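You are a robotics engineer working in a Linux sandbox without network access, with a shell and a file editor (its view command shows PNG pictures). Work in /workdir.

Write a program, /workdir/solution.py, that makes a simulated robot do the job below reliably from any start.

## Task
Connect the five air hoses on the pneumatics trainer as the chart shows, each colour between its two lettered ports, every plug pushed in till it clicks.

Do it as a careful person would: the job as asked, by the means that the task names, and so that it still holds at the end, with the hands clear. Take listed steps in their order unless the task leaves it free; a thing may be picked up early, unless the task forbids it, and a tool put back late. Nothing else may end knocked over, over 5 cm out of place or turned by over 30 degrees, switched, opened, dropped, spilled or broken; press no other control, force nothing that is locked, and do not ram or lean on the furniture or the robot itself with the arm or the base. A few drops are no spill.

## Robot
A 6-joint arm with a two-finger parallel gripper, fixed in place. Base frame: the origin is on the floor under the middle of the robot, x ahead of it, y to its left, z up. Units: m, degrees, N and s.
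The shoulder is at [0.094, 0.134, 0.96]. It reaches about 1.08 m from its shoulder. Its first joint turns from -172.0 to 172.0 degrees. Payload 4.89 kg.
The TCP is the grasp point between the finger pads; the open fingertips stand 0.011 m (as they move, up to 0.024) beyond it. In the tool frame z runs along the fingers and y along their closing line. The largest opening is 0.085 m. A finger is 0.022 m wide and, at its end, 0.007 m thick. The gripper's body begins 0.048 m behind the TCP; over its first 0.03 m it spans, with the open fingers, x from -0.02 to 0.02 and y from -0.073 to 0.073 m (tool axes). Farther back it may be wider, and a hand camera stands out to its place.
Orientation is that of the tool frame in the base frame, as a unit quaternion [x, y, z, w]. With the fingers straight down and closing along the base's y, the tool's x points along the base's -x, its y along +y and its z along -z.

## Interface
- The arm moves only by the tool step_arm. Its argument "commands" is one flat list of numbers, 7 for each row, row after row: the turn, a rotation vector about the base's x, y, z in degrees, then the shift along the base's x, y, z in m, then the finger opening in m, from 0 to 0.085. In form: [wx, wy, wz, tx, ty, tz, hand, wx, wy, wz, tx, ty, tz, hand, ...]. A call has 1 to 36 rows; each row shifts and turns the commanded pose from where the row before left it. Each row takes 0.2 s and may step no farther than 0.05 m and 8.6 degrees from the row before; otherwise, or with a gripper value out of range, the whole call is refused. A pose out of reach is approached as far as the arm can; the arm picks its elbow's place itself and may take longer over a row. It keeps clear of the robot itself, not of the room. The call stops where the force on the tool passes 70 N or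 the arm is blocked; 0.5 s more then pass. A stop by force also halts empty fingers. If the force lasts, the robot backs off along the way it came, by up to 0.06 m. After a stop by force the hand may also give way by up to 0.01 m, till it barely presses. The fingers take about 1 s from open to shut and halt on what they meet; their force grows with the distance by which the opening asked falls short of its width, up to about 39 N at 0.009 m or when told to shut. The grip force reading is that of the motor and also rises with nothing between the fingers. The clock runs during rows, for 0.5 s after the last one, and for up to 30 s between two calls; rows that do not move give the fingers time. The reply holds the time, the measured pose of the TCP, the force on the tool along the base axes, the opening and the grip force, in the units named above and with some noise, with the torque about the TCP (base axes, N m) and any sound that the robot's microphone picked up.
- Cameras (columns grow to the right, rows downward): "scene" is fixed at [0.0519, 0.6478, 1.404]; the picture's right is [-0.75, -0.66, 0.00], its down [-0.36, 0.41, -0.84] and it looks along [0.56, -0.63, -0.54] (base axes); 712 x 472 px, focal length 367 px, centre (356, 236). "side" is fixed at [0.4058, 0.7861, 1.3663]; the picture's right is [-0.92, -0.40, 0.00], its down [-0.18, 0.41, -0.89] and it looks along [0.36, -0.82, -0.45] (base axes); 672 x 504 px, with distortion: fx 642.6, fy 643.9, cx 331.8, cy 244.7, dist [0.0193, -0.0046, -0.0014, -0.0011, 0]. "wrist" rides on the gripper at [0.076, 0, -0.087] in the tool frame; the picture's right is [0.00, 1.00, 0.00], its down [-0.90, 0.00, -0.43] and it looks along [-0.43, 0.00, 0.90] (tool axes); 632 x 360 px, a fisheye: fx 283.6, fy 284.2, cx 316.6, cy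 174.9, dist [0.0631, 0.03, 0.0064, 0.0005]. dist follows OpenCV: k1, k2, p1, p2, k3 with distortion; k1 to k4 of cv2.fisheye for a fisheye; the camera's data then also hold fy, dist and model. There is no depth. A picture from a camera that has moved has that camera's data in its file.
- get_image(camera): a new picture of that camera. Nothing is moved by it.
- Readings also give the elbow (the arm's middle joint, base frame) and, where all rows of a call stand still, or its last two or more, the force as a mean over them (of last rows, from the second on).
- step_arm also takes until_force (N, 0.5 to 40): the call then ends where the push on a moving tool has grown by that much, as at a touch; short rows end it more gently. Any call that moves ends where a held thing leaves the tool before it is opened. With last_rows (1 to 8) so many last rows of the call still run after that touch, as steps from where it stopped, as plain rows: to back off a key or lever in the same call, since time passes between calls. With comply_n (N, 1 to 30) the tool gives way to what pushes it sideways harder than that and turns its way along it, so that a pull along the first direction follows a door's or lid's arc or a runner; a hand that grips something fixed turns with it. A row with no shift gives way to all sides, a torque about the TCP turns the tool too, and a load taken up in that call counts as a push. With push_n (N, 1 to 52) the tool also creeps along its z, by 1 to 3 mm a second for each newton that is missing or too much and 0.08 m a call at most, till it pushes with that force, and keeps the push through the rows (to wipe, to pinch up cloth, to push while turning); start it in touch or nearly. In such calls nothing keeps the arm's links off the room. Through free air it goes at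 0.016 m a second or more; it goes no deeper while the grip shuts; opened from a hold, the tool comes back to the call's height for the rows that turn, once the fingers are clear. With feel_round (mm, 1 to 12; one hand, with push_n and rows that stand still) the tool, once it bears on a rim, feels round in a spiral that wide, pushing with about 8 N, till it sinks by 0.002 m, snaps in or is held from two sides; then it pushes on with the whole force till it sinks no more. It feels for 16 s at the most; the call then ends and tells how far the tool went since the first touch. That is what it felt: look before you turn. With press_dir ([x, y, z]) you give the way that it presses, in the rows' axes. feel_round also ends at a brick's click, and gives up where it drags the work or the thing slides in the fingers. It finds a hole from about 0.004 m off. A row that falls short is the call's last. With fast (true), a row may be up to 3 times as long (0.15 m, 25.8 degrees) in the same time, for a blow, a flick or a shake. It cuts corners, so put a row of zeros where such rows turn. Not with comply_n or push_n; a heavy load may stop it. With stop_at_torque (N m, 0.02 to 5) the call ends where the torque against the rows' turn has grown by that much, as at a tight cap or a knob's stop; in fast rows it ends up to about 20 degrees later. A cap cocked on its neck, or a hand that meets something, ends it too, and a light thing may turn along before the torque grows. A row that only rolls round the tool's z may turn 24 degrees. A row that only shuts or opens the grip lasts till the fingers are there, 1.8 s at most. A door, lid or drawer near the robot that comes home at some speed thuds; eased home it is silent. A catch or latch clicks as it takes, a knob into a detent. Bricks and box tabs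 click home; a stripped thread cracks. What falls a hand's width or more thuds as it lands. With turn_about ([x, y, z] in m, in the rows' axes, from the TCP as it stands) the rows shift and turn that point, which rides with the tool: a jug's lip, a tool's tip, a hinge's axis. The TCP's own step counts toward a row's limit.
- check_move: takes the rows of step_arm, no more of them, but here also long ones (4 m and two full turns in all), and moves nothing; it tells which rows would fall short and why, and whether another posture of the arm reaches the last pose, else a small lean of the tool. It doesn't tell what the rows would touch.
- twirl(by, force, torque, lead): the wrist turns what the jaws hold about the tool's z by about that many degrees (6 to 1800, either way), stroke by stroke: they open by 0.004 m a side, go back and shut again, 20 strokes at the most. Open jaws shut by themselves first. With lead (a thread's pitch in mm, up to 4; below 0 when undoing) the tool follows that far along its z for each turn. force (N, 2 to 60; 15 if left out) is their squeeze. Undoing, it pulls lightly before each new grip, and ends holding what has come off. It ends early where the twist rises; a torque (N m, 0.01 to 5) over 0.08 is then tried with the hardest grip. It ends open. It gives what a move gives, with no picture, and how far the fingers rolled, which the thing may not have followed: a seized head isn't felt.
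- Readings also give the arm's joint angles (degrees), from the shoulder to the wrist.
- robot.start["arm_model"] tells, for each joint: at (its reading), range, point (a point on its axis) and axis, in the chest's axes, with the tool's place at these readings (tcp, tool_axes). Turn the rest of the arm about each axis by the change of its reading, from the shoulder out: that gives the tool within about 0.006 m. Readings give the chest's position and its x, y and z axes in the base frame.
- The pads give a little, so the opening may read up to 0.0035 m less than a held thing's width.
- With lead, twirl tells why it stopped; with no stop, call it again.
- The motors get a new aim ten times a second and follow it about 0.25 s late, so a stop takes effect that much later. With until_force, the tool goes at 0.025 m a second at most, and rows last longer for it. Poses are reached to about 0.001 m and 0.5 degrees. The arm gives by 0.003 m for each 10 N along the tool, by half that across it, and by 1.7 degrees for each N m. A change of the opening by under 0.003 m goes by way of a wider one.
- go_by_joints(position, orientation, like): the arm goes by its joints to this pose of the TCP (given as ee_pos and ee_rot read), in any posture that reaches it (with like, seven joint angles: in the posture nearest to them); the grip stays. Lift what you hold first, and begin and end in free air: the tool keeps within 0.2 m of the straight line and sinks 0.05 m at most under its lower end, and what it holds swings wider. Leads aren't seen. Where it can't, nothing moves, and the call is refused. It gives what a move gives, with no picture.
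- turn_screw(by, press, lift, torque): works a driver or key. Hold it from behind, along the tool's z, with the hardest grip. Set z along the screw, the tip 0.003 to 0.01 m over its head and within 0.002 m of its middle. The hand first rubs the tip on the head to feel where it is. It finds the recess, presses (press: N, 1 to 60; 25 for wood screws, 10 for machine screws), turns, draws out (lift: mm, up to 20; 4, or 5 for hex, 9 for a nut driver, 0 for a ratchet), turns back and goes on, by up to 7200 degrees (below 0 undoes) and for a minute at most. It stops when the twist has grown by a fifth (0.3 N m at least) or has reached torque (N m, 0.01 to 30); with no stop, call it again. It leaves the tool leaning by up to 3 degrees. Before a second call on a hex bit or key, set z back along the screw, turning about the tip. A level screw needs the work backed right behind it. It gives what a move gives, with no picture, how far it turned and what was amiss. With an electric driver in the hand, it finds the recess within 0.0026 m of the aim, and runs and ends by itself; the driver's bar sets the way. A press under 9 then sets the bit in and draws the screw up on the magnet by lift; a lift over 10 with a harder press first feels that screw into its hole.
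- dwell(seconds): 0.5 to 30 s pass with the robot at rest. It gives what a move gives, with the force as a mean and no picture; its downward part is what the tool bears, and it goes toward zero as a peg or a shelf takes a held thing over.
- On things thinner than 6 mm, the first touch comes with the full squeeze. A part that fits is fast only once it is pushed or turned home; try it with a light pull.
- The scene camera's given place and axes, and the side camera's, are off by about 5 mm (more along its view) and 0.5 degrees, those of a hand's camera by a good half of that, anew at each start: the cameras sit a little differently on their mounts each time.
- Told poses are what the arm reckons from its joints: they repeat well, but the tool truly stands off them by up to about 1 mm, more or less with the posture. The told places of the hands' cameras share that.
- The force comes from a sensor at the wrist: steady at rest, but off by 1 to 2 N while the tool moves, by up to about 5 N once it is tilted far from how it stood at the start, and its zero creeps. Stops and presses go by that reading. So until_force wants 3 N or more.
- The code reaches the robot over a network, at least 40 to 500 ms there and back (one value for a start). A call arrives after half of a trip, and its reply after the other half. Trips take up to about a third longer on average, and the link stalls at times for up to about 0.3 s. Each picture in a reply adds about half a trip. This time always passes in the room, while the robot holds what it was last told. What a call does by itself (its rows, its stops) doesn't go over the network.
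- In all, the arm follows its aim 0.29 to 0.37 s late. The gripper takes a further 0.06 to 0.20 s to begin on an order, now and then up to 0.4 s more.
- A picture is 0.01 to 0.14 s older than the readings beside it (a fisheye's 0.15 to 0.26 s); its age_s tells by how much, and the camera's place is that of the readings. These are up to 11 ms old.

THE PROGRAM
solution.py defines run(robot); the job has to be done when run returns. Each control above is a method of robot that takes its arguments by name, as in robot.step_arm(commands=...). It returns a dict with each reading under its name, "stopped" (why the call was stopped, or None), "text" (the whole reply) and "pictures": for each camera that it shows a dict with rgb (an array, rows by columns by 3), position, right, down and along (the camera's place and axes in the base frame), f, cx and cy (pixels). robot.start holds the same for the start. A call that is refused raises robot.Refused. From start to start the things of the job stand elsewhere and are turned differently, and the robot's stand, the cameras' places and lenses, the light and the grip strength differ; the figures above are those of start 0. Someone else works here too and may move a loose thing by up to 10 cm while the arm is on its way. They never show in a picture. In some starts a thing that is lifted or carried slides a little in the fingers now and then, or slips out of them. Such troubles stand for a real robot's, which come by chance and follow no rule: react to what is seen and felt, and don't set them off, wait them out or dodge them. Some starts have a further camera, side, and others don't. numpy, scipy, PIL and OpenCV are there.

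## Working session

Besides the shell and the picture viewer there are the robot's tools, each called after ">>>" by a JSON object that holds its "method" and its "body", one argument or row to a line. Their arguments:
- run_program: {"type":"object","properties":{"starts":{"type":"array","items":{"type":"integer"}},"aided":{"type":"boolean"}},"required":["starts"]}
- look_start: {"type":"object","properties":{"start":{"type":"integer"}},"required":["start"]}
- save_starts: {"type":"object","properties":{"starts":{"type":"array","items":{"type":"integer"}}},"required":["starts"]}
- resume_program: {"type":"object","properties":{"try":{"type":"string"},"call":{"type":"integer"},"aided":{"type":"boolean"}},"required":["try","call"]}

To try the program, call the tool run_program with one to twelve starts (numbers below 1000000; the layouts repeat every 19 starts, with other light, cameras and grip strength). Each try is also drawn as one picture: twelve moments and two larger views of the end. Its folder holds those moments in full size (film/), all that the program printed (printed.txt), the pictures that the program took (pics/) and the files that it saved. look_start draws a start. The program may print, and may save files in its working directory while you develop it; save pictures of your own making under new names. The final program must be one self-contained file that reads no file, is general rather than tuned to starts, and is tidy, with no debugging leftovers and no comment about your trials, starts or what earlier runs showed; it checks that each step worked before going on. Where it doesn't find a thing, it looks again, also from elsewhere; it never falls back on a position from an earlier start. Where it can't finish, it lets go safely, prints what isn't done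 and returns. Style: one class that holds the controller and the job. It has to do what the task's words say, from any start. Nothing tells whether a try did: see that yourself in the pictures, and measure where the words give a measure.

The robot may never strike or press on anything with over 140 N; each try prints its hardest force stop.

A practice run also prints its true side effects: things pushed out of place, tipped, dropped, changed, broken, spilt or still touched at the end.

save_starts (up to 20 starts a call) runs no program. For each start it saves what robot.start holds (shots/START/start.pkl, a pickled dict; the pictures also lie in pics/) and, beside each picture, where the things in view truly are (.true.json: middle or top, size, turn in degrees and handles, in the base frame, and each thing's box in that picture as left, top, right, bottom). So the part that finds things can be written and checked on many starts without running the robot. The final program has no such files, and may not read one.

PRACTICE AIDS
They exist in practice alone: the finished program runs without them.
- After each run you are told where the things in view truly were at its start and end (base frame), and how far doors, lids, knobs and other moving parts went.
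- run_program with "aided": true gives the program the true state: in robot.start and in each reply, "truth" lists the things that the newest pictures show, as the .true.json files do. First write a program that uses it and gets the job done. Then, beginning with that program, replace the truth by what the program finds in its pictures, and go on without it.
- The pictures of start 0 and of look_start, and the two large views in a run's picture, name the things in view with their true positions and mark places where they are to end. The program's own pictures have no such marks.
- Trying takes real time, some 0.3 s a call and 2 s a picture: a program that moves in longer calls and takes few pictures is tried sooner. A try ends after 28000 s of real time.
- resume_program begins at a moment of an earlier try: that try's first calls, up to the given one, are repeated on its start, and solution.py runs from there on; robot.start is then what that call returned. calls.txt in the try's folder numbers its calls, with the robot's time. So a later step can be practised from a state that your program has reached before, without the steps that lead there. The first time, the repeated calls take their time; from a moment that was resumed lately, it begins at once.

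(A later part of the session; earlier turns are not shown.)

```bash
            return False
        if any(length(point - self.mouth(port) - BODY_END * Z) < 0.012 for port in self.filled):
            return False
        return min(box_distance(box, point) for box in self.obstacles()) > 0.002

    def scan(self, target, across, colours, height=0.23):
        """Look at a place from both sides; returns the loose plugs of these colours there."""
        across = unit(across * (1, 1, 0))
        middle = np.append(target[:2], self.table + height) - 0.03 * X
        eyes = sorted((middle + 0.1 * across, middle - 0.1 * across), key=lambda eye: length(eye - self.pose[0]))
        views = [self.look_from(eye, target) for eye in eyes]
        plugs = [plug for colour in colours for plug in find_plugs(views, colour, self.is_loose_place)]
        baseline = views[1].origin - views[0].origin
        if len(colours) == 1 and (not plugs or any(length(np.cross(baseline, plug.axis)) < 0.11 or plug.score < 0.9
                                                   for plug in plugs)):
            aside = unit(np.cross(baseline, Z))
            views.append(self.look_from(middle - 0.13 * aside * np.sign(aside @ (middle - self.arm.base)), target))
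            plugs = find_plugs(views, colours[0], self.is_loose_place)
        self.update_map(views)
        for plug in plugs[::-1]:
            if plug.score > 0.85 or len(colours) == 1:
                self.whereabouts[plug.colour] = plug.centre, plug.axis
        return plugs

    def locate(self, colour):
        """The loose plugs of a hose: sought where they were last known, then all over."""
        places = [(0.0, y) for y in (0.36, 0.12, -0.12, -0.36, -0.58, 0.58)] + [(-0.15, y) for y in (0.3, 0, -0.3)]
        for place in [None] + places:
            if place:
                self.scan(self.on_trainer(*place), Y, [colour], height=0.3)
            for _ in range(2):
                if colour in self.whereabouts:
                    centre, axis = self.whereabouts.pop(colour)
                    plugs = self.scan(centre, np.cross(axis + 0.01 * X, Z), [colour])
                    plugs = [plug for plug in plugs if length(plug.centre - centre) < 0.11]
                    if plugs:
                        return [self.settled(plug) for plug in plugs]
        raise RuntimeError("its plugs were not found")

    def settled(self, plug):
        """The plug, put exactly level on the table if it looks to lie so."""
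        plug.level = abs(plug.centre[2] - self.table - PLUG_REST) < 0.003 and abs(plug.axis[2]) < 0.07
        if plug.level:
            plug.centre[2], plug.axis = self.table + PLUG_REST, unit(plug.axis * (1, 1, 0))
        plug.centre[2] = max(plug.centre[2], self.table + PLUG_REST)
        return plug

    # ---- planning

    def open_ports(self, colour):
        return [port for port in self.circuit[colour] if port not in self.filled]

    def anchor(self, colour):
        """The port that one end of this hose is already in, if any."""
        return next((port for port in self.circuit[colour] if port in self.filled), None)

    def upright_pose(self, grip, centre, yaw):
        """The tool pose that holds the plug tip down with its middle at centre."""
        axes = hand_axes(self.trainer[3] + yaw, np.degrees(np.arctan2(grip.axis[0], grip.axis[2])))
        return centre - axes @ grip.centre, axes

    def insertion_yaw(self, grip, port):
        """The hand's heading with which the plug can go into the port, or None."""
        held, self.held = self.held, SimpleNamespace(port=port)
        try:
            for yaw in (0, 15, -15, 30, -30, 45, -45, 60, -60):
                pose = self.upright_pose(grip, self.mouth(port) + BODY_END * Z, yaw)
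                if all(self.clearance(raised(pose, up), 0.028) > 0.002 for up in (0, 0.03, 0.12)):
                    return yaw
            return None
        finally:
            self.held = held

    def grip_options(self, plug, slants, rolls=(0,), crowding=None):
        """The ways to grip a plug with these slants that hit nothing, the best first."""
        options = []
        for (rank, slant), roll, opening in itertools.product(enumerate(slants), rolls, (0.03, 0.025, 0.021)):
            pose = grip_pose(plug.centre, plug.axis, slant, roll)
            away = pose[1] @ (np.sin(np.radians(slant)), 0, -np.cos(np.radians(slant)))
            away = unit(away + Z * abs(plug.axis[2]))
            if any(self.clearance((pose[0] + back * away, pose[1]), opening) < 0 for back in (0, 0.015, 0.035)):
                continue
            pinch = 0.0
            if crowding is not None:
                jaws = np.array(list(itertools.product(
                    np.linspace(-0.011, 0.011, 7), np.linspace(-1, 1, 15) * (opening / 2 + 0.007), (0.012, 0.018, FINGERTIP))))
                jaws = pose[0] + jaws @ pose[1].T
                low = jaws[jaws[:, 2] < self.table + 0.009]
                pinch = np.clip(1 - self.on_map(crowding, low) / 0.003, 0, 1).mean() if len(low) else 0.0
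            options.append(SimpleNamespace(
                plug=plug, slant=slant, roll=roll, opening=opening, away=away, pinch=pinch,
                centre=(plug.centre - pose[0]) @ pose[1], axis=plug.axis @ pose[1],
                cost=rank + abs(roll) / 5 + 150 * (0.03 - opening) + 60 * pinch - 5 * plug.score))
            if crowding is None:
                break
        return sorted(options, key=lambda option: option.cost)

    def plan_tail(self, colour, grip):
        """Which port takes the first plug, and where on the table the other is laid."""
        room = self.litter_distances([name for name in HUES if name != colour])
        choices = []
        for port in self.circuit[colour]:
            x, y = PORTS[port]
            for angle, reach in itertools.product(np.radians(np.arange(-40, 41, 5)), (TAIL_REACH - 0.025, TAIL_REACH)):
                local = np.array([x + reach * np.sin(angle), y + np.sign(y) * reach * np.cos(angle), PLUG_REST])
                if local[0] < -0.07 or abs(local[1]) < 0.29:
                    continue
                centre = self.on_trainer(*local)
                axis = unit((centre - self.mouth(port)) * (1, 1, 0))
                free = self.on_map(room, centre + np.outer((-0.015, 0, 0.02), axis)).min()
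                cost = (abs(angle) + 10 * abs(local[0]) - 100 * min(free, 0.04) - 20 * abs(y)
                        - 10 * reach - (port in BACK_ROW))
                choices.append((cost, port, SimpleNamespace(centre=centre, axis=axis, score=1.0)))
        usable = [port for port in self.circuit[colour] if self.insertion_yaw(grip, port) is not None]
        for _, port, tail in sorted(choices, key=lambda choice: choice[0]):
            if port in usable and self.grip_options(tail, (45,)):
                return port, tail
        return None, None

    def plan_rest(self, colour, grip):
        """A free place to lay the held plug so that it can be gripped for a port from there."""
        room = self.litter_distances([name for name in HUES if name != colour])
        own = self.litter_distances([colour, "other"])
        anchor, plug = self.anchor(colour), grip.plug
        source = self.mouth(anchor) if anchor else plug.centre - 0.13 * plug.axis
        choices = []
        for x, y, side in itertools.product(np.arange(-0.075, 0.08, 0.015), np.arange(0.27, 0.58, 0.02), (-1, 1)):
            centre = np.append(self.on_trainer(x, side * y)[:2], self.table + PLUG_REST)
            pull = (centre - source) * (1, 1, 0)
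            if anchor and not 0.16 < length(pull) < TAIL_REACH + 0.005:
                continue
            for bend in range(-60, 61, 15):
                axis = heading(bearing(pull) + bend)
                body = centre + np.outer((-0.015, 0, 0.02), axis)
                cost = ((bend / 40) ** 2 + 12 * length(centre - plug.centre) * (not anchor)
                        + 30 * max(0.17 - length(pull), 0) - 120 * min(self.on_map(room, body).min(), 0.035)
                        - 60 * min(self.on_map(own, body).min(), 0.03))
                choices.append((cost, SimpleNamespace(centre=centre, axis=axis, score=1.0)))
        for _, rest in sorted(choices, key=lambda choice: choice[0]):
            turned = (SimpleNamespace(centre=rest.centre, axis=turn(Z, angle) @ rest.axis, score=1.0)
                      for angle in (-20, 20))
            if all(self.grip_options(other, (40,)) for other in turned) and self.grip_options(rest, (grip.slant,)):
                return rest
        raise RuntimeError("no free place to lay it")

    # ---- handling a plug

    def held_plug(self):
        return self.pose[0] + self.pose[1] @ self.held.centre, self.pose[1] @ self.held.axis

    def pick(self, grip):
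        """Grip the plug, after a last look that it still lies there, and lift it a little."""
        plug = grip.plug
        pose = grip_pose(plug.centre, plug.axis, grip.slant, grip.roll)
        self.opening = grip.opening
        self.travel((pose[0] + 0.03 * grip.away, pose[1]))
        view = self.look()
        centre, axis = fit_plug([view], plug.colour, plug.centre, plug.axis, slack=0.002, swing=0.03)
        if plug_score([view], plug.colour, centre[None], axis[None])[0] < min(0.7, plug.score - 0.2):
            raise RuntimeError("the plug is no longer where it was seen")
        sight = centre - view.origin
        centre = centre + sight * ((plug.centre - centre) @ grip.away) / (sight @ grip.away)
        axis = unit(axis * (1, 1, 0)) if plug.level else axis
        pose = grip_pose(centre, axis, grip.slant, grip.roll)
        self.move((pose[0] + 0.016 * grip.away, pose[1]), rest=0)
        touched = self.creep(pose[0] + 0.004 * grip.away - self.pose[0], 4, stride=0.002)
        touched = touched or self.creep(pose[0] - 0.005 * plug.level * grip.away - self.pose[0], 3.5, stride=0.0007)
        short = (self.pose[0] - pose[0]) @ grip.away
        if short > 0.002:
            raise RuntimeError("the fingers met something beside the plug")
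        if touched:
            if plug.level:
                centre = centre + (short + 0.001) * Z
            self.move((pose[0] + (short + 0.0013) * grip.away, pose[1]), rest=0)
        self.set_fingers(0.0)
        grip.width, grip.port = self.reply["width"], None
        if not 0.0095 < grip.width < 0.0165:
            raise RuntimeError("the fingers did not close on the plug alone")
        grip.centre = (centre - self.pose[0]) @ self.pose[1] * (1, 0, 1)
        grip.axis = unit(axis @ self.pose[1] * (1, 0, 1))
        self.held = grip
        grip.marks = plug_marks(self.look(), plug.colour, *self.held_plug())
        self.move((self.pose[0] + 0.03 * grip.away, self.pose[1]), rest=0)

    def check_grip(self, view):
        """Make sure that the plug sits in the fingers as it did, but for a slide along its axis."""
        grip = self.held
        marks = plug_marks(view, grip.plug.colour, *self.held_plug())
        if marks is None or grip.marks is None:
            raise RuntimeError("the plug does not show between the fingers")
        self.log("marks", grip.marks * 1000, marks * 1000)

    def lay_tail(self, port, tail):
        """Lift the whole hose, set its free plug down at the tail's place and draw it toward the port."""
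        colour = self.held.plug.colour
        top = self.table + HANG + 0.08
        start = self.pose[0]
        landing = np.append((tail.centre + 0.035 * tail.axis)[:2], top)
        stops = [np.append(start[:2], top), landing - 0.04 * heading(0.7 * bearing(landing))]
        sides = self.from_trainer(np.array(stops))[:, 1]
        if sides[0] * sides[1] < 0 or abs(sides[0]) < 0.22:
            height = HANG + (CRUISE - 0.02 if self.filled else 0.14)
            stops[1:1] = [self.on_trainer(-0.05, side, height) for side in np.clip(sides, -0.33, 0.33)]
        poses = [self.within_reach(stop) for stop in stops]
        self.move(self.within_reach(start + 0.08 * Z), *poses, stride=0.025, rest=6)
        hanging = self.hanging_plug(colour)
        self.log("hanging", hanging - self.pose[0], landing - hanging)
        shift = (landing - hanging) * (1, 1, 0)
        touchdown = self.pose[0] + shift + (self.table + PLUG_END - hanging[2]) * Z
        self.move(self.within_reach(self.pose[0] + shift), self.within_reach(touchdown - 0.005 * Z), stride=0.015, rest=0)
        self.whereabouts[colour] = tail.centre, tail.axis
        yaw = self.insertion_yaw(self.held, port)
        end = self.upright_pose(self.held, self.mouth(port) + (PLUG_END + 0.05) * Z + 0.03 * tail.axis, yaw)
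        arc = blend(self.pose, end, np.linspace(0, 1, 7)[1:])
        arc = [raised(pose, 0.1 * part * (1 - part)) for pose, part in zip(arc, np.linspace(0, 1, 7)[1:])]
        self.move(*arc, stride=0.015, rest=0)

    def within_reach(self, position):
        """A carrying pose at this position, or as near to it as the arm reaches."""
        outward = unit((position - self.arm.base) * (1, 1, 0))
        for back, lean in itertools.product(np.arange(0, 0.3, 0.01), (25, 32, 40)):
            pose = position - back * outward, hand_axes(0.7 * bearing(outward), lean)
            if self.clearance(pose, self.opening) > 0.01 and arm_spheres(self.arm, pose[0] + 0.01 * outward, pose[1]) is not None:
                return pose
        raise RuntimeError("out of the arm's reach")

    def hanging_plug(self, colour):
        """Where the free plug hangs under the hand: as seen, or else as expected."""
        centre, axis = self.held_plug()
        expected = centre - 0.04 * axis * (1, 1, 0) - (HANG + 0.02) * Z
        view = self.look()
        directions, sizes = blobs(view, colour)
        reach = (expected[2] - view.origin[2]) / np.minimum(directions[:, 2], -0.01)
        points = (view.origin + reach[:, None] * directions)[(reach * sizes > 0.0055) & (reach * sizes < 0.012)]
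        points = points[length(points - expected) < 0.08]
        if len(points) == 0:
            return expected
        return points[plug_score([view], colour, points, -Z[None]).argmax()]

    def carry_tethered(self, port, anchor):
        """Bring the second plug over its port without stretching the hose."""
        yaw = self.insertion_yaw(self.held, port)
        centre, root = self.held_plug()[0], self.mouth(anchor)
        outward = (centre - root) * (1, 1, 0)
        first = root + unit(outward) * min(length(outward), 0.15) + 0.13 * Z
        last = self.mouth(port) + 0.13 * Z
        stops = [self.upright_pose(self.held, point, yaw) for point in (first, (first + last) / 2 + 0.06 * Z, last)]
        self.move(*stops, stride=0.02, rest=0)

    def insert(self, port):
        """Push the held plug into the port until it clicks, let go and draw back."""
        grip = self.held
        yaw = self.insertion_yaw(grip, port)
        grip.port = port
        for attempt in range(3):
            hover = self.upright_pose(grip, self.mouth(port) + (PLUG_END + 0.006) * Z, yaw)
            self.move(raised(hover, 0.03), hover, stride=0.015)
            view = self.look()
            self.check_grip(view)
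            self.move(hover, rest=0)
            self.creep(-0.02 * Z, 4)
            clicked = "heard" in self.reply
            self.log("touch", self.from_trainer(self.held_plug()[0] - PLUG_END * Z) - self.from_trainer(self.mouth(port)))
            self.send(np.zeros((10, 6)), push_n=20, feel_round=4, press_dir=[0, 0, -1])
            clicked = clicked or "heard" in self.reply
            self.log("pushed", self.from_trainer(self.held_plug()[0] - PLUG_END * Z) - self.from_trainer(self.mouth(port)))
            if clicked:
                break
        else:
            raise RuntimeError(f"the plug did not click into port {port}")
        self.filled[port] = grip.plug.colour
        self.held = None
        self.set_fingers(0.028)
        self.move((self.pose[0] - 0.03 * self.pose[1][:, 2], self.pose[1]), rest=0)
        self.rise()

    def rise(self):
        """Lift the hand to where it is clear of the hoses."""
        height = self.table + CRUISE - self.pose[0][2]
        if height > 0:
            top = raised(self.pose, height)
            self.move(top if self.route_is_free([self.pose, top]) else self.within_reach(top[0]), stride=0.02, rest=0)

    def lay_down(self):
        """Lay the held plug on a free place, drawing its hose behind it, and let go."""
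        grip = self.held
        colour = grip.plug.colour
        rest = self.plan_rest(colour, grip)
        self.log("rest", rest.centre, rest.axis)
        pose = grip_pose(rest.centre, rest.axis, grip.slant)
        run_up = pose[0] - 0.03 * rest.axis + 0.035 * Z, pose[1]
        self.travel(run_up if self.clearance(run_up, self.opening) > 0.005 else raised(pose, 0.035))
        self.move(raised(pose, 0.018), stride=0.015, rest=0)
        self.creep(-0.017 * Z, 4, stride=0.002)
        self.whereabouts[colour] = rest.centre, rest.axis
        self.held = None
        self.set_fingers(0.026)
        self.move(raised(self.pose, 0.033), rest=0)

    # ---- the job

    def advance(self, colour):
        """Put one plug of this hose into its port, or lay it so that this can be done next."""
        plugs = self.locate(colour)
        crowding = self.litter_distances([name for name in HUES if name != colour])
        anchor = self.anchor(colour)
        grips = [grip for plug in plugs for grip in self.grip_options(plug, (45, 40, 35, 30), crowding=crowding)]
        for grip in sorted(grips, key=lambda grip: grip.cost):
            if anchor:
                port = self.open_ports(colour)[0]
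                if self.insertion_yaw(grip, port) is not None:
                    self.pick(grip)
                    self.carry_tethered(port, anchor)
                    return self.insert(port)
            else:
                port, tail = self.plan_tail(colour, grip)
                if port:
                    self.pick(grip)
                    self.log("tail", port, tail.centre, tail.axis)
                    self.lay_tail(port, tail)
                    return self.insert(port)
        grips = [grip for plug in plugs
                 for grip in self.grip_options(plug, (0, 15, -15, -30, 30, -40), crowding=crowding)]
        if not grips:
            raise RuntimeError("its plugs cannot be gripped")
        self.pick(min(grips, key=lambda grip: grip.cost))
        self.lay_down()

    def recover(self):
        """After a failed step: put down what is held and get the hand clear."""
        if self.held:
            self.lay_down()
        elif self.opening < 0.02:
            self.set_fingers(0.026)
        self.rise()

    def next_colour(self):
        waiting = [colour for colour in ("green", "blue", "yellow", "orange", "red")
                   if self.open_ports(colour) and self.attempts[colour] < ATTEMPTS]
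        return waiting[0] if waiting else None

    def run(self):
        self.survey()
        while colour := self.next_colour():
            self.attempts[colour] += 1
            try:
                self.advance(colour)
            except RuntimeError as trouble:
                print(f"{colour} hose: {trouble}")
                self.recover()


def run(robot):
    HoseJob(robot).run()
E
cat > dev/src/z_dev.py <<'E'


# ======================= DEV =======================
import pickle, time, sys, traceback
np.set_printoptions(precision=4, suppress=True, linewidth=200)
_LOG = open('log.txt', 'w')
class _Proxy:
    def __init__(s, r): s.r = r; s.start = r.start; s.Refused = r.Refused; s.n = CALL0; s.truth = None
    def __getattr__(s, k):
        f = getattr(s.r, k)
        def g(**kw):
            o = f(**kw); s.n += 1
            if k == 'get_image':
                s.truth = o.get('truth'); P = dict(o['pictures'][kw['camera']]); P['truth'] = s.truth; P['p'], P['R'] = s.job.pose; P['mount'] = s.job.mount
                P['held'] = s.job.held and (s.job.held.plug.colour, *s.job.held_plug())
                pickle.dump(P, open(f'c{s.n:03d}{kw["camera"][:2]}.pkl', 'wb'))
            else:
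                ex = [l[:150] for l in o['text'].split('\n') if not l.startswith(('time_s', 'ee_', 'wrist_', 'width', 'gripper_f', 'joint', 'elbow', 'chest', 'mean f')) and 'changed by as much' not in l]
                if ex: s.job.log('   >', ex, o.get('wrist_force'))
            return o
        return g
class Dev(HoseJob):
    def log(s, *a): print(f'[{s.robot.n} {s.reply["time_s"]:.0f}s]', *a, file=_LOG, flush=True)
    def snap(s):
        if SNAP: s.robot.get_image(camera='side' if 'side' in s.cams else 'scene'); s.log('snap')
    def true(s, colour): return [(t['centre'], t['tilt']) for t in s.robot.truth or [] if t['name'] == colour + ' hose plug']
    def survey(s):
        if STATE: s.__dict__.update(pickle.load(open(STATE, 'rb'))); return
        s.cams = list(s.robot.start['pictures'])
        super().survey(); s.log('survey', s.trainer, s.mount, s.circuit)
    def advance(s, colour):
        import zlib
        pickle.dump({k: v for k, v in s.__dict__.items() if k not in ('robot', 'reply', 'pose', 'hands', 'fails')}, open(f's{s.robot.n:03d}.pkl', 'wb'))
        s.log('=== advance', colour, ''.join(s.filled), f'real {time.time()-T0:.0f}')
        try: super().advance(colour)
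        except RuntimeError as e:
            s.log('!!! FAIL', e); s.snap(); s.fails += 1
            if s.fails > MAXFAIL: raise KeyError('too many failures')
            raise
    def locate(s, colour):
        P = super().locate(colour)
        for p in P: s.log('plug', p.centre, p.axis, round(p.score, 2), 'local', s.from_trainer(p.centre).round(3), min(s.true(colour), key=lambda t: length(t[0]-p.centre), default=''))
        return P
    def pick(s, g):
        s.log('pick', g.plug.centre, 'slant', g.slant, 'roll', g.roll, g.opening, 'pinch', round(g.pinch, 2)); super().pick(g)
        s.log('held', g.centre, g.axis, g.width, s.reply['gripper_force'])
    def check_grip(s, v):
        c = s.held_plug()[0]; t = min(s.true(s.held.plug.colour), key=lambda t: length(t[0]-c), default=None)
        if t: s.log('true-held', (t[0]-c)*1000, t[1])
        if SNAP > 1: s.snap()
        return super().check_grip(v)
    def insert(s, port):
        super().insert(port); s.log('inserted', port); s.snap()
def run(robot):
    global T0; T0 = time.time()
    r = _Proxy(robot); j = Dev(r); r.job = j; j.fails = 0
    try: j.run()
    except KeyError: traceback.print_exc(limit=-1)
    j.log('END', j.filled, j.attempts, f'real {time.time()-T0:.0f}'); print('filled', len(j.filled), 'fails', j.fails, f'real {time.time()-T0:.0f}')
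E
cat > dev/build.sh <<'E'
#!/bin/bash
# build.sh final | dev SNAP MAXFAIL [run call]
cd /workdir; cat dev/src/[a-d]_*.py > solution.py
if [ "$1" = dev ]; then
  st=None; [ -n "$4" ] && st="'/workdir/runs/$4/s$(printf %03d $5).pkl'"
  printf "\nSNAP=$2; MAXFAIL=$3; STATE=$st; CALL0=${5:-0}\n" >> solution.py; cat dev/src/z_dev.py >> solution.py
fi
python3 -c "import ast;ast.parse(open('/workdir/solution.py').read())"
E
chmod +x dev/build.sh; dev/build.sh dev 2 2; df -h . | tail -1; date
```

```text
/dev/vda        252G  1.6G   80G   2% /
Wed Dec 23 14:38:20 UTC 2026
```

>>> {"method": "run_program", "body": {
  "starts": [9],
  "aided": true
}}

```text
start 9: the program crashed; ended at 22 s after 17 calls; force stops 0; side effects: none; picture: runs/006_start9/film.png
truly, at the start (base frame, m): red air hose middle [0.736, -0.233, 0.853]; red hose plug middle [0.639, -0.214, 0.856], turned -176.0 degrees; red hose plug middle [0.64, -0.254, 0.856], turned 158.0 degrees; yellow air hose middle [0.745, 0.379, 0.853]; yellow hose plug middle [0.648, 0.4, 0.856], turned 179.0 degrees; yellow hose plug middle [0.648, 0.36, 0.856], turned 175.0 degrees; blue air hose middle [0.817, -0.345, 0.853]; blue hose plug middle [0.733, -0.295, 0.856], turned 161.0 degrees; blue hose plug middle [0.72, -0.333, 0.856], turned -178.0 degrees; green air hose middle [0.798, 0.458, 0.853]; green hose plug middle [0.703, 0.48, 0.856], turned 168.0 degrees; green hose plug middle [0.702, 0.44, 0.856], turned 166.0 degrees; orange air hose middle [0.78, 0.305, 0.853]; orange hose plug middle [0.684, 0.325, 0.856], turned -179.0 degrees; orange hose plug middle [0.684, 0.286, 0.856], turned 174.0 degrees; pneumatics trainer middle [0.68, 0.032, 0.879], turned -94.0 degrees
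truly, at the end (base frame, m): red air hose middle [0.736, -0.233, 0.853]; red hose plug middle [0.639, -0.214, 0.856], turned -176.0 degrees; red hose plug middle [0.64, -0.254, 0.856], turned 158.0 degrees; yellow air hose middle [0.745, 0.379, 0.853]; yellow hose plug middle [0.648, 0.4, 0.856], turned 179.0 degrees; yellow hose plug middle [0.648, 0.36, 0.856], turned 175.0 degrees; blue air hose middle [0.817, -0.345, 0.853]; blue hose plug middle [0.733, -0.295, 0.856], turned 161.0 degrees; blue hose plug middle [0.72, -0.333, 0.856], turned -178.0 degrees; green air hose middle [0.798, 0.458, 0.853]; green hose plug middle [0.703, 0.48, 0.856], turned 168.0 degrees; green hose plug middle [0.702, 0.44, 0.856], turned 166.0 degrees; orange air hose middle [0.78, 0.305, 0.853]; orange hose plug middle [0.684, 0.325, 0.856], turned -179.0 degrees; orange hose plug middle [0.684, 0.286, 0.856], turned 174.0 degrees; pneumatics trainer middle [0.68, 0.032, 0.879], turned -94.0 degrees
Traceback (most recent call last):
  File "solution.py", line 1227, in run
    try: j.run()
         ~~~~~^^
  File "solution.py", line 1157, in run
    self.survey()
    ~~~~~~~~~~~^^
  File "solution.py", line 1200, in survey
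    super().survey(); s.log('survey', s.trainer, s.mount, s.circuit)
    ~~~~~~~~~~~~~~^^
  File "solution.py", line 800, in survey
    views += self.read_chart()
             ~~~~~~~~~~~~~~~^^
  File "solution.py", line 784, in read_chart
    raise RuntimeError("the chart could not be read")
RuntimeError: the chart could not be read
```

```bash
cd /workdir; cat $(ls -d runs/* | tail -1)/log.txt | cut -c1-230
```

```text
(no output)
```

```bash
cd /workdir && wc -l dev/src/* && cat dev/build.sh && cat dev/src/a_head.py dev/src/b_vision.py
```

```text
   87 dev/src/a_head.py
  340 dev/src/b_vision.py
  118 dev/src/c_arm.py
  623 dev/src/d_job.py
   59 dev/src/z_dev.py
 1227 total
#!/bin/bash
# build.sh final | dev SNAP MAXFAIL [run call]
cd /workdir; cat dev/src/[a-d]_*.py > solution.py
if [ "$1" = dev ]; then
  st=None; [ -n "$4" ] && st="'/workdir/runs/$4/s$(printf %03d $5).pkl'"
  printf "\nSNAP=$2; MAXFAIL=$3; STATE=$st; CALL0=${5:-0}\n" >> solution.py; cat dev/src/z_dev.py >> solution.py
fi
python3 -c "import ast;ast.parse(open('/workdir/solution.py').read())"
"""Connect the five air hoses of the pneumatics trainer as its chart shows.

The wrist camera finds the trainer, reads the chart and locates the plugs.  A
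lying plug is gripped with the hand leaning over its hose, so that it can be
turned upright and pushed into its port with the hand leaning the other way.
While the first plug of a hose goes to its port, the other end is laid out on
free table, from where it is picked up in turn.
"""
import itertools
from types import SimpleNamespace

import cv2
import numpy as np
from scipy import ndimage
from scipy.optimize import least_squares
from scipy.spatial.transform import Rotation

X, Y, Z = np.eye(3)
HAND_DOWN = np.diag([-1.0, 1.0, -1.0])
CAMERA_IN_HAND = np.array([0.076, 0.0, -0.087])
FINGERTIP = 0.024
FINGER_HALF_WIDTH = 0.011
WIDE_OPEN = 0.085

HUES = {"red": (-20, 12), "yellow": (35, 68), "blue": (195, 240),
        "green": (80, 145), "orange": (12, 35)}

# A plug, along its axis from the middle of its six-sided body toward its tip.
PLUG_RADIUS = 0.007
PLUG_REST = 0.0065
BODY_END = 0.013
PLUG_END = 0.023

# The trainer's frame: on the table under its middle, x to its back, y to its left.
PORT_HEIGHT = 0.058
RING_RADIUS = 0.007
RING_HALF_HEIGHT = 0.002
PORTS = {"A": (0.06, 0.165), "B": (0.06, 0.11), "C": (0.06, 0.005), "D": (0.06, -0.125),
         "E": (-0.045, 0.17), "F": (-0.045, 0.12), "G": (-0.045, -0.005),
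         "H": (-0.045, -0.055), "J": (-0.045, -0.105), "K": (-0.045, -0.155)}
BACK_ROW, FRONT_ROW = "ABCD", "EFGHJK"
PLAIN_RINGS = "CDEFGHJK"  # A and B are blue on a blue block


# ------------------------------------------------------------------ geometry

def unit(v):
    v = np.asarray(v, float)
    return v / np.maximum(np.linalg.norm(v, axis=-1, keepdims=True), 1e-12)


def length(v):
    return np.linalg.norm(v, axis=-1)


def dot(a, b):
    return np.sum(a * b, axis=-1, keepdims=True)


def turn(axis, degrees):
    return Rotation.from_rotvec(unit(axis) * np.radians(degrees)).as_matrix()


def heading(degrees):
    return turn(Z, degrees) @ X


def bearing(v):
    return np.degrees(np.arctan2(v[1], v[0]))


def wrap(degrees):
    return (degrees + 180.0) % 360.0 - 180.0


def hand_axes(yaw, lean):
    """Fingers down, swung forward by lean and then turned about the vertical."""
    return turn(Z, yaw) @ turn(Y, -lean) @ HAND_DOWN


def sphere_points(count):
    height = 1 - (2 * np.arange(count) + 1) / count
    angle = np.arange(count) * np.pi * (3 - np.sqrt(5))
    across = np.sqrt(1 - height ** 2)
    return np.column_stack([across * np.cos(angle), across * np.sin(angle), height])


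# -------------------------------------------------------------------- vision

def make_view(picture, mount):
    """A white-balanced picture with its colour masks and its camera."""
    rgb = cv2.GaussianBlur(picture["rgb"].astype(np.float32) / 255, (0, 0), 0.6)
    hsv = cv2.cvtColor(rgb, cv2.COLOR_RGB2HSV)
    grey = (hsv[..., 1] < 0.25) & (hsv[..., 2] > 0.35) & (hsv[..., 2] < 0.97)
    white = np.median(rgb[grey], axis=0) if grey.any() else np.full(3, 0.6, np.float32)
    hue, saturation, value = cv2.split(cv2.cvtColor(rgb * (white.mean() / white), cv2.COLOR_RGB2HSV))
    hue = (hue + 60) % 360 - 60
    chroma = saturation * value
    coloured = (saturation > 0.17) & (chroma > 0.085)
    view = SimpleNamespace(picture=picture, size=np.array(rgb.shape[1::-1]), value=value,
                           mask={}, tint={})
    nearby = np.ones((7, 7), np.uint8)
    for colour, (low, high) in HUES.items():
        own = coloured & (hue >= low) & (hue < high)
        strongest = cv2.dilate(chroma * own, nearby)
        limit = np.where(saturation > 0.55, 0.35, 0.5) * strongest
        view.mask[colour] = (own & (chroma > limit)).astype(np.float32)
        view.tint[colour] = chroma * ((strongest > 0) & (own | ~coloured))
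    view.dark = np.clip((0.75 - value / white.mean()) / 0.3, 0, 1) * (sum(view.mask.values()) == 0)
    relief = cv2.morphologyEx(value, cv2.MORPH_GRADIENT, np.ones((3, 3), np.uint8))
    view.mask["other"] = (relief > 0.1 * white.mean()).astype(np.float32)
    view.focal = np.array([picture["f"], picture.get("fy", picture["f"])], float)
    view.centre = np.array([picture["cx"], picture["cy"]], float)
    view.lens = np.append(np.asarray(picture["dist"], float)[3::-1], 1.0)
    place_camera(view, mount)
    return view


def place_camera(view, mount):
    """Correct the told camera pose by mount: a turn and a shift in the camera's axes."""
    told = np.column_stack([view.picture[key] for key in ("right", "down", "along")])
    view.axes = told @ Rotation.from_rotvec(mount[:3]).as_matrix()
    view.origin = np.asarray(view.picture["position"], float) + told @ mount[3:]


def project(view, points):
    local = (points - view.origin) @ view.axes
    angle = np.minimum(np.arctan2(length(local[..., :2]), local[..., 2]), 1.5)
    radius = angle * np.polyval(view.lens, angle ** 2)
    return view.centre + view.focal * unit(local[..., :2]) * radius[..., None]


def rays(view, pixels):
    flat = (np.asarray(pixels, float) - view.centre) / view.focal
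    angles = np.linspace(0, 1.5, 600)
    angle = np.interp(length(flat), angles * np.polyval(view.lens, angles ** 2), angles)[..., None]
    return np.concatenate([unit(flat) * np.sin(angle), np.cos(angle)], axis=-1) @ view.axes.T


def sample(image, pixels):
    return ndimage.map_coordinates(image, [pixels[..., 1], pixels[..., 0]], order=1)


def in_sight(view, points):
    """Whether points are inside the picture and not behind the open fingers."""
    pixels = project(view, points)
    across, down = np.moveaxis((pixels - view.centre) / view.focal, -1, 0)
    across = np.abs(across)
    hidden = (down > 0.53) | ((down > 0.12) & (across > 0.3) & (across < 0.32 + 1.15 * down))
    return np.all((pixels > 4) & (pixels < view.size - 5), axis=-1) & ~hidden


def blobs(view, colour, fill=False):
    """Rays to the thick places of one colour, and their radii as angles."""
    mask = view.mask[colour] > 0
    if fill:
        mask = ndimage.binary_fill_holes(mask)
    depth = cv2.distanceTransform(mask.astype(np.uint8), cv2.DIST_L2, 5)
    smooth = cv2.GaussianBlur(depth, (0, 0), 2.5)
    thickest = ndimage.maximum_filter(depth, 3)
    rows, columns = np.nonzero((smooth >= ndimage.maximum_filter(smooth, 7)) & (thickest > 2.5))
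    return rays(view, np.column_stack([columns, rows])), thickest[rows, columns] / view.focal[0]


def spots(views, colour, smallest, largest, fill=False):
    """Points in space where two views agree on a blob of this colour and radius."""
    seen = [(view.origin,) + blobs(view, colour, fill) for view in views]
    found = []
    for (eye_a, rays_a, sizes_a), (eye_b, rays_b, sizes_b) in itertools.combinations(seen, 2):
        a, b, base = rays_a[:, None], rays_b[None], eye_b - eye_a
        cosine = dot(a, b)
        spread = np.maximum(1 - cosine ** 2, 1e-6)
        reach_a = (dot(base, a) - cosine * dot(base, b)) / spread
        reach_b = (cosine * dot(base, a) - dot(base, b)) / spread
        on_a, on_b = eye_a + reach_a * a, eye_b + reach_b * b
        radii = np.stack([reach_a[..., 0] * sizes_a[:, None], reach_b[..., 0] * sizes_b[None]])
        miss = length(on_a - on_b)
        good = (miss < 0.009) & (spread[..., 0] > 0.01)
        good &= np.all((radii > smallest) & (radii < largest), axis=0)
        found += zip(miss[good], (on_a + on_b)[good] / 2)
    kept = []
    for _, point in sorted(found, key=lambda item: item[0]):
        if all(length(point - other) > 0.008 for other in kept):
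            kept.append(point)
    return np.reshape(kept, (-1, 3))


def outline(view, centre, axis, radius, half_length, stations):
    """Points on a cylinder's outline as the view sees it, and their outward directions.

    Each point of the second half lies opposite its mate in the first.
    """
    sight = unit(centre - view.origin)
    side = unit(np.cross(axis, sight))
    along = np.cross(sight, side)
    deep = np.cross(side, axis) * (1 if np.cross(side, axis) @ along > 0 else -1)
    angles = np.radians([-55, -33, -11, 11, 33, 55])[:, None]
    end = half_length * axis + radius * (np.cos(angles) * deep + np.sin(angles) * side)
    shaft = np.asarray(stations)[:, None] * axis
    outward = np.vstack([unit(np.cos(angles) * along + np.sin(angles) * side * abs(axis @ sight)),
                         np.tile(side, (len(shaft), 1))])
    offsets = np.vstack([end, shaft + radius * side, -end, shaft - radius * side])
    return centre + offsets, np.vstack([outward, -outward])


def find_edges(view, image, points, outward, span):
    """Where image falls off near each point: pixels, edge normals, and which are clear."""
    pixels = project(view, points)
    stride = project(view, points + outward * span) - pixels
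    normals = unit(stride)
    steps = np.arange(-1, 1.001, 0.05) * (np.median(length(stride)) + 1.0)
    line = pixels[:, None] + normals[:, None] * steps[:, None]
    fall = sample(image, line - normals[:, None]) - sample(image, line + normals[:, None])
    peak, best = fall.max(axis=1), fall.argmax(axis=1)
    weight = np.clip(fall - 0.6 * peak[:, None], 0, None) * (np.abs(steps - steps[best, None]) < 2.5)
    shift = (weight @ steps) / np.maximum(weight.sum(axis=1), 1e-9)
    clear = (peak > 0.03) & (best > 0) & (best < len(steps) - 1)
    return pixels + normals * shift[:, None], normals, clear


def plug_likeness(view, colour, centres, axes):
    """How well plugs at these poses match a view; about 1 for a true one."""
    centres, axes = np.broadcast_arrays(centres, axes)
    sight = unit(centres - view.origin)
    side = unit(np.cross(axes, sight))
    beyond = np.cross(sight, side) * (PLUG_RADIUS * np.abs(dot(axes, sight)) + 0.002)

    def share(image, stations, offsets, past_end=0.0):
        s, t = (np.array(list(itertools.product(stations, offsets))).T / 1000)[..., None]
        points = (centres[:, None] + s * axes[:, None] + t * side[:, None]
                  + past_end * np.sign(s) * beyond[:, None])
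        return sample(image, project(view, points)).mean(axis=1)

    mask = view.mask[colour]
    return (0.75 * share(mask, (-11.5, -6, 0, 6, 11.5), (-5, 0, 5))
            - 0.5 * share(mask, (-12, -6, 0, 6, 12), (-9.5, 9.5))
            - 0.3 * share(mask, (-13, 13), (-4, 0, 4), past_end=1.0)
            + 0.25 * share(view.dark, (-16.5, -18.5, -20.5), (-1, 1))
            - 0.1 * share(view.dark, (16.5, 18.5, 20.5), (-1, 1))
            + 0.1 * share(mask, (-26, -29, -32), (0,)))


def plug_score(views, colour, centres, axes):
    return np.mean([plug_likeness(view, colour, centres, axes) for view in views], axis=0)


def search_plug(views, colour, centre):
    """The best matching plug pose near a point, with its score."""
    random = np.random.default_rng(0)
    axes = sphere_points(300)
    centres = np.tile(centre, (len(axes), 1))
    for spread in (1.0, 0.8, 0.6, 0.4, 0.25, 0.0):
        scores = plug_score(views, colour, centres, axes)
        best = np.argsort(-scores)[:12]
        if spread == 0 or scores[best[0]] < 0.15:
            break
        shake = random.normal(size=(2, 240, 3)) * spread
        shake[:, :12] = 0
        centres = np.tile(centres[best], (20, 1)) + 0.003 * shake[0]
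        axes = unit(np.tile(axes[best], (20, 1)) + 0.2 * shake[1])
    return centres[best[0]], axes[best[0]], scores[best[0]]


def fit_plug(views, colour, centre, axis, slack=0.01, swing=0.5):
    """Refine a plug's pose on its body's outline; slack and swing say how unsure it is."""
    sideways = np.linalg.svd(axis[None])[2][1:]
    stations = np.linspace(-0.01, 0.01, 7)

    def pose(change):
        return centre + change[:3], unit(axis + change[3:] @ sideways)

    def contour(view, change):
        return outline(view, *pose(change), PLUG_RADIUS, BODY_END, stations)

    def misfit(change, edges):
        misses = []
        for view, (pixels, normals, clear) in zip(views, edges):
            gaps = dot(project(view, contour(view, change)[0]) - pixels, normals).reshape(2, -1)
            misses.append((gaps[0] - gaps[1])[clear.reshape(2, -1).all(axis=0)])
        misses = np.concatenate(misses)
        misses = np.sign(misses) * np.sqrt(4 * np.log1p(misses ** 2 / 4))
        return np.concatenate([misses, change[:3] / slack, change[3:] / swing])

    change = np.zeros(5)
    for span in (0.003, 0.002, 0.0015):
        edges = [find_edges(view, view.tint[colour], *contour(view, change), span) for view in views]
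        change = least_squares(misfit, change, args=(edges,), x_scale=[1e-3] * 3 + [0.05] * 2,
                               max_nfev=8).x
    return pose(change)


def find_plugs(views, colour, allowed):
    """The plugs of one colour that the views show at allowed points, the surest first."""
    plugs = []
    for point in spots(views, colour, 0.0045, 0.017):
        seeing = [view for view in views if in_sight(view, point)]
        if len(seeing) < 2 or not allowed(point):
            continue
        if any(length(point - plug.centre) < 0.011 and plug.score > 0.8 for plug in plugs):
            continue
        centre, axis, score = search_plug(seeing, colour, point)
        if score > 0.62:
            centre, axis = fit_plug(seeing, colour, centre, axis)
            plugs.append(SimpleNamespace(colour=colour, centre=centre, axis=axis, score=score))
    kept = []
    for plug in sorted(plugs, key=lambda plug: -plug.score):
        if allowed(plug.centre) and all(length(plug.centre - other.centre) > 0.012 for other in kept):
            kept.append(plug)
    return kept[:2]


def ring_centres(pose, names):
    """The middles of the named ports' rings for a trainer pose (x, y, z, yaw)."""
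    local = np.array([PORTS[name] + (PORT_HEIGHT - RING_HALF_HEIGHT,) for name in names])
    return pose[:3] + local @ turn(Z, pose[3]).T


def match_ports(points):
    """The trainer pose that puts most ports on these points, or None."""
    model = ring_centres(np.zeros(4), PORTS)
    best, best_score = None, 3.5
    for first, second in itertools.combinations(points, 2):
        span = second - first
        for a, b in itertools.permutations(model, 2):
            if length(b - a) < 0.15 or abs(length(b - a) - length(span)) > 0.008 or abs(span[2]) > 0.015:
                continue
            yaw = wrap(bearing(span) - bearing(b - a))
            pose = np.append((first + second) / 2 - turn(Z, yaw) @ (a + b) / 2, yaw)
            gaps = length(ring_centres(pose, PORTS)[:, None] - points).min(axis=1)
            score = np.clip(1 - (gaps / 0.012) ** 2, 0, None).sum()
            if score > best_score:
                best, best_score = pose, score
    return best


def ring_pixel(view, centre):
    """Where the view shows the port ring expected at centre, or None."""
    if not in_sight(view, centre):
        return None
    reach = length(centre - view.origin)
    for span in (0.006, 0.003, 0.002):
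        points, outward = outline(view, centre, Z, RING_RADIUS, RING_HALF_HEIGHT, (-0.001, 0, 0.001))
        pixels, normals, clear = find_edges(view, view.tint["blue"], points, outward, span)
        if clear.sum() < 14:
            return None
        gaps = dot(pixels - project(view, points), normals)[clear, 0]
        terms = np.column_stack([normals[clear], np.ones(clear.sum())])
        change = np.linalg.lstsq(terms, gaps, rcond=None)[0]
        pixel = project(view, centre) + change[:2]
        centre = view.origin + reach * rays(view, pixel)
    round_enough = np.std(gaps - terms @ change) < 0.6 and abs(change[2]) < 1.5
    return pixel if round_enough and in_sight(view, points).all() else None


def fit_trainer(views, pose, mount, calibrate):
    """Refine the trainer's pose on its rings, and with calibrate the camera's mount too.

    Returns the pose, the mount and how many sightings of rings agree with them.
    """
    doubt = np.array([0.006] * 3 + [0.004] * 3) * (5.0 if calibrate else 1e-3)

    def misfit(values, sightings):
        for view in views:
            place_camera(view, values[4:])
        centres = ring_centres(values[:4], PLAIN_RINGS)
        gaps = [project(view, centres[ring]) - pixel for view, ring, pixel in sightings]
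        return np.concatenate(gaps + [(values[4:] - mount) / doubt])

    values, agreeing = np.concatenate([pose, mount]), 0
    for _ in range(3):
        sightings = [(view, ring, ring_pixel(view, centre)) for view in views
                     for ring, centre in enumerate(ring_centres(values[:4], PLAIN_RINGS))]
        sightings = [sighting for sighting in sightings if sighting[2] is not None]
        if len(sightings) < 4:
            return pose, mount, 0
        values = least_squares(misfit, values, args=(sightings,), loss="soft_l1", f_scale=0.5,
                               x_scale=[1e-3] * 3 + [0.3] + [1e-3] * 6).x
        agreeing = np.sum(length(misfit(values, sightings)[:-6].reshape(-1, 2)) < 1.5)
    return values[:4], values[4:], agreeing


def read_dots(dots):
    """The chart's circuit from (colour, point) dots in the trainer's frame, or None.

    Returns the two ports of each colour, and each port's dot.
    """
    points = np.reshape([point for _, point in dots], (-1, 3))
    on_sheet = np.zeros(len(points), bool)
    for a, b, c in itertools.combinations(points, 3):
        normal = np.cross(b - a, c - a)
        if length(normal) > 0.008 and abs(unit(normal)[0]) > 0.6:
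            near = np.abs((points - a) @ unit(normal)) < 0.01
            on_sheet = near if near.sum() > on_sheet.sum() else on_sheet
    dots = sorted(itertools.compress(dots, on_sheet), key=lambda item: -item[1][2])
    upper, lower = dots[:len(BACK_ROW)], dots[len(BACK_ROW):]
    if len(lower) != len(FRONT_ROW) or upper[-1][1][2] - lower[0][1][2] < 0.04:
        return None
    named = {}
    for names, row in ((BACK_ROW, upper), (FRONT_ROW, lower)):
        named.update(zip(names, sorted(row, key=lambda item: -item[1][1])))
    circuit = {colour: [name for name in named if named[name][0] == colour] for colour in HUES}
    if any(len(ports) != 2 for ports in circuit.values()):
        return None
    return circuit, {name: point for name, (_, point) in named.items()}


def plug_marks(view, colour, centre, axis):
    """Where along this line a held plug's hose ends and its body begins and ends, or None."""
    stations = np.arange(-0.045, 0.035, 0.0001)
    side = unit(np.cross(axis, centre - view.origin))
    strip = centre + stations[:, None] * axis + np.linspace(-1e-3, 1e-3, 5)[:, None, None] * side
    profile = sample(view.tint[colour], project(view, strip)).mean(axis=0)
    runs, _ = ndimage.label(profile > 0.45 * np.median(profile[np.abs(stations) < 0.008]))
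    body = np.flatnonzero((runs == runs[np.abs(stations).argmin()]) & (runs > 0))
    if len(body) < 150 or body[0] < 150:
        return None
    slope = ndimage.gaussian_filter1d(profile, 4, order=1)

    def edge(near, sign, window):
        index = np.arange(max(near - window, 0), min(near + window, len(slope)))
        rise = sign * slope[index]
        weight = np.clip(rise - 0.5 * rise.max(), 0, None) * (np.abs(index - index[rise.argmax()]) < 15)
        return stations[index] @ weight / weight.sum() if weight.sum() > 0 else np.nan

    return np.array([edge(body[0] - 100, 1, 35), edge(body[0], 1, 25), edge(body[0] + 265, -1, 35)])
```

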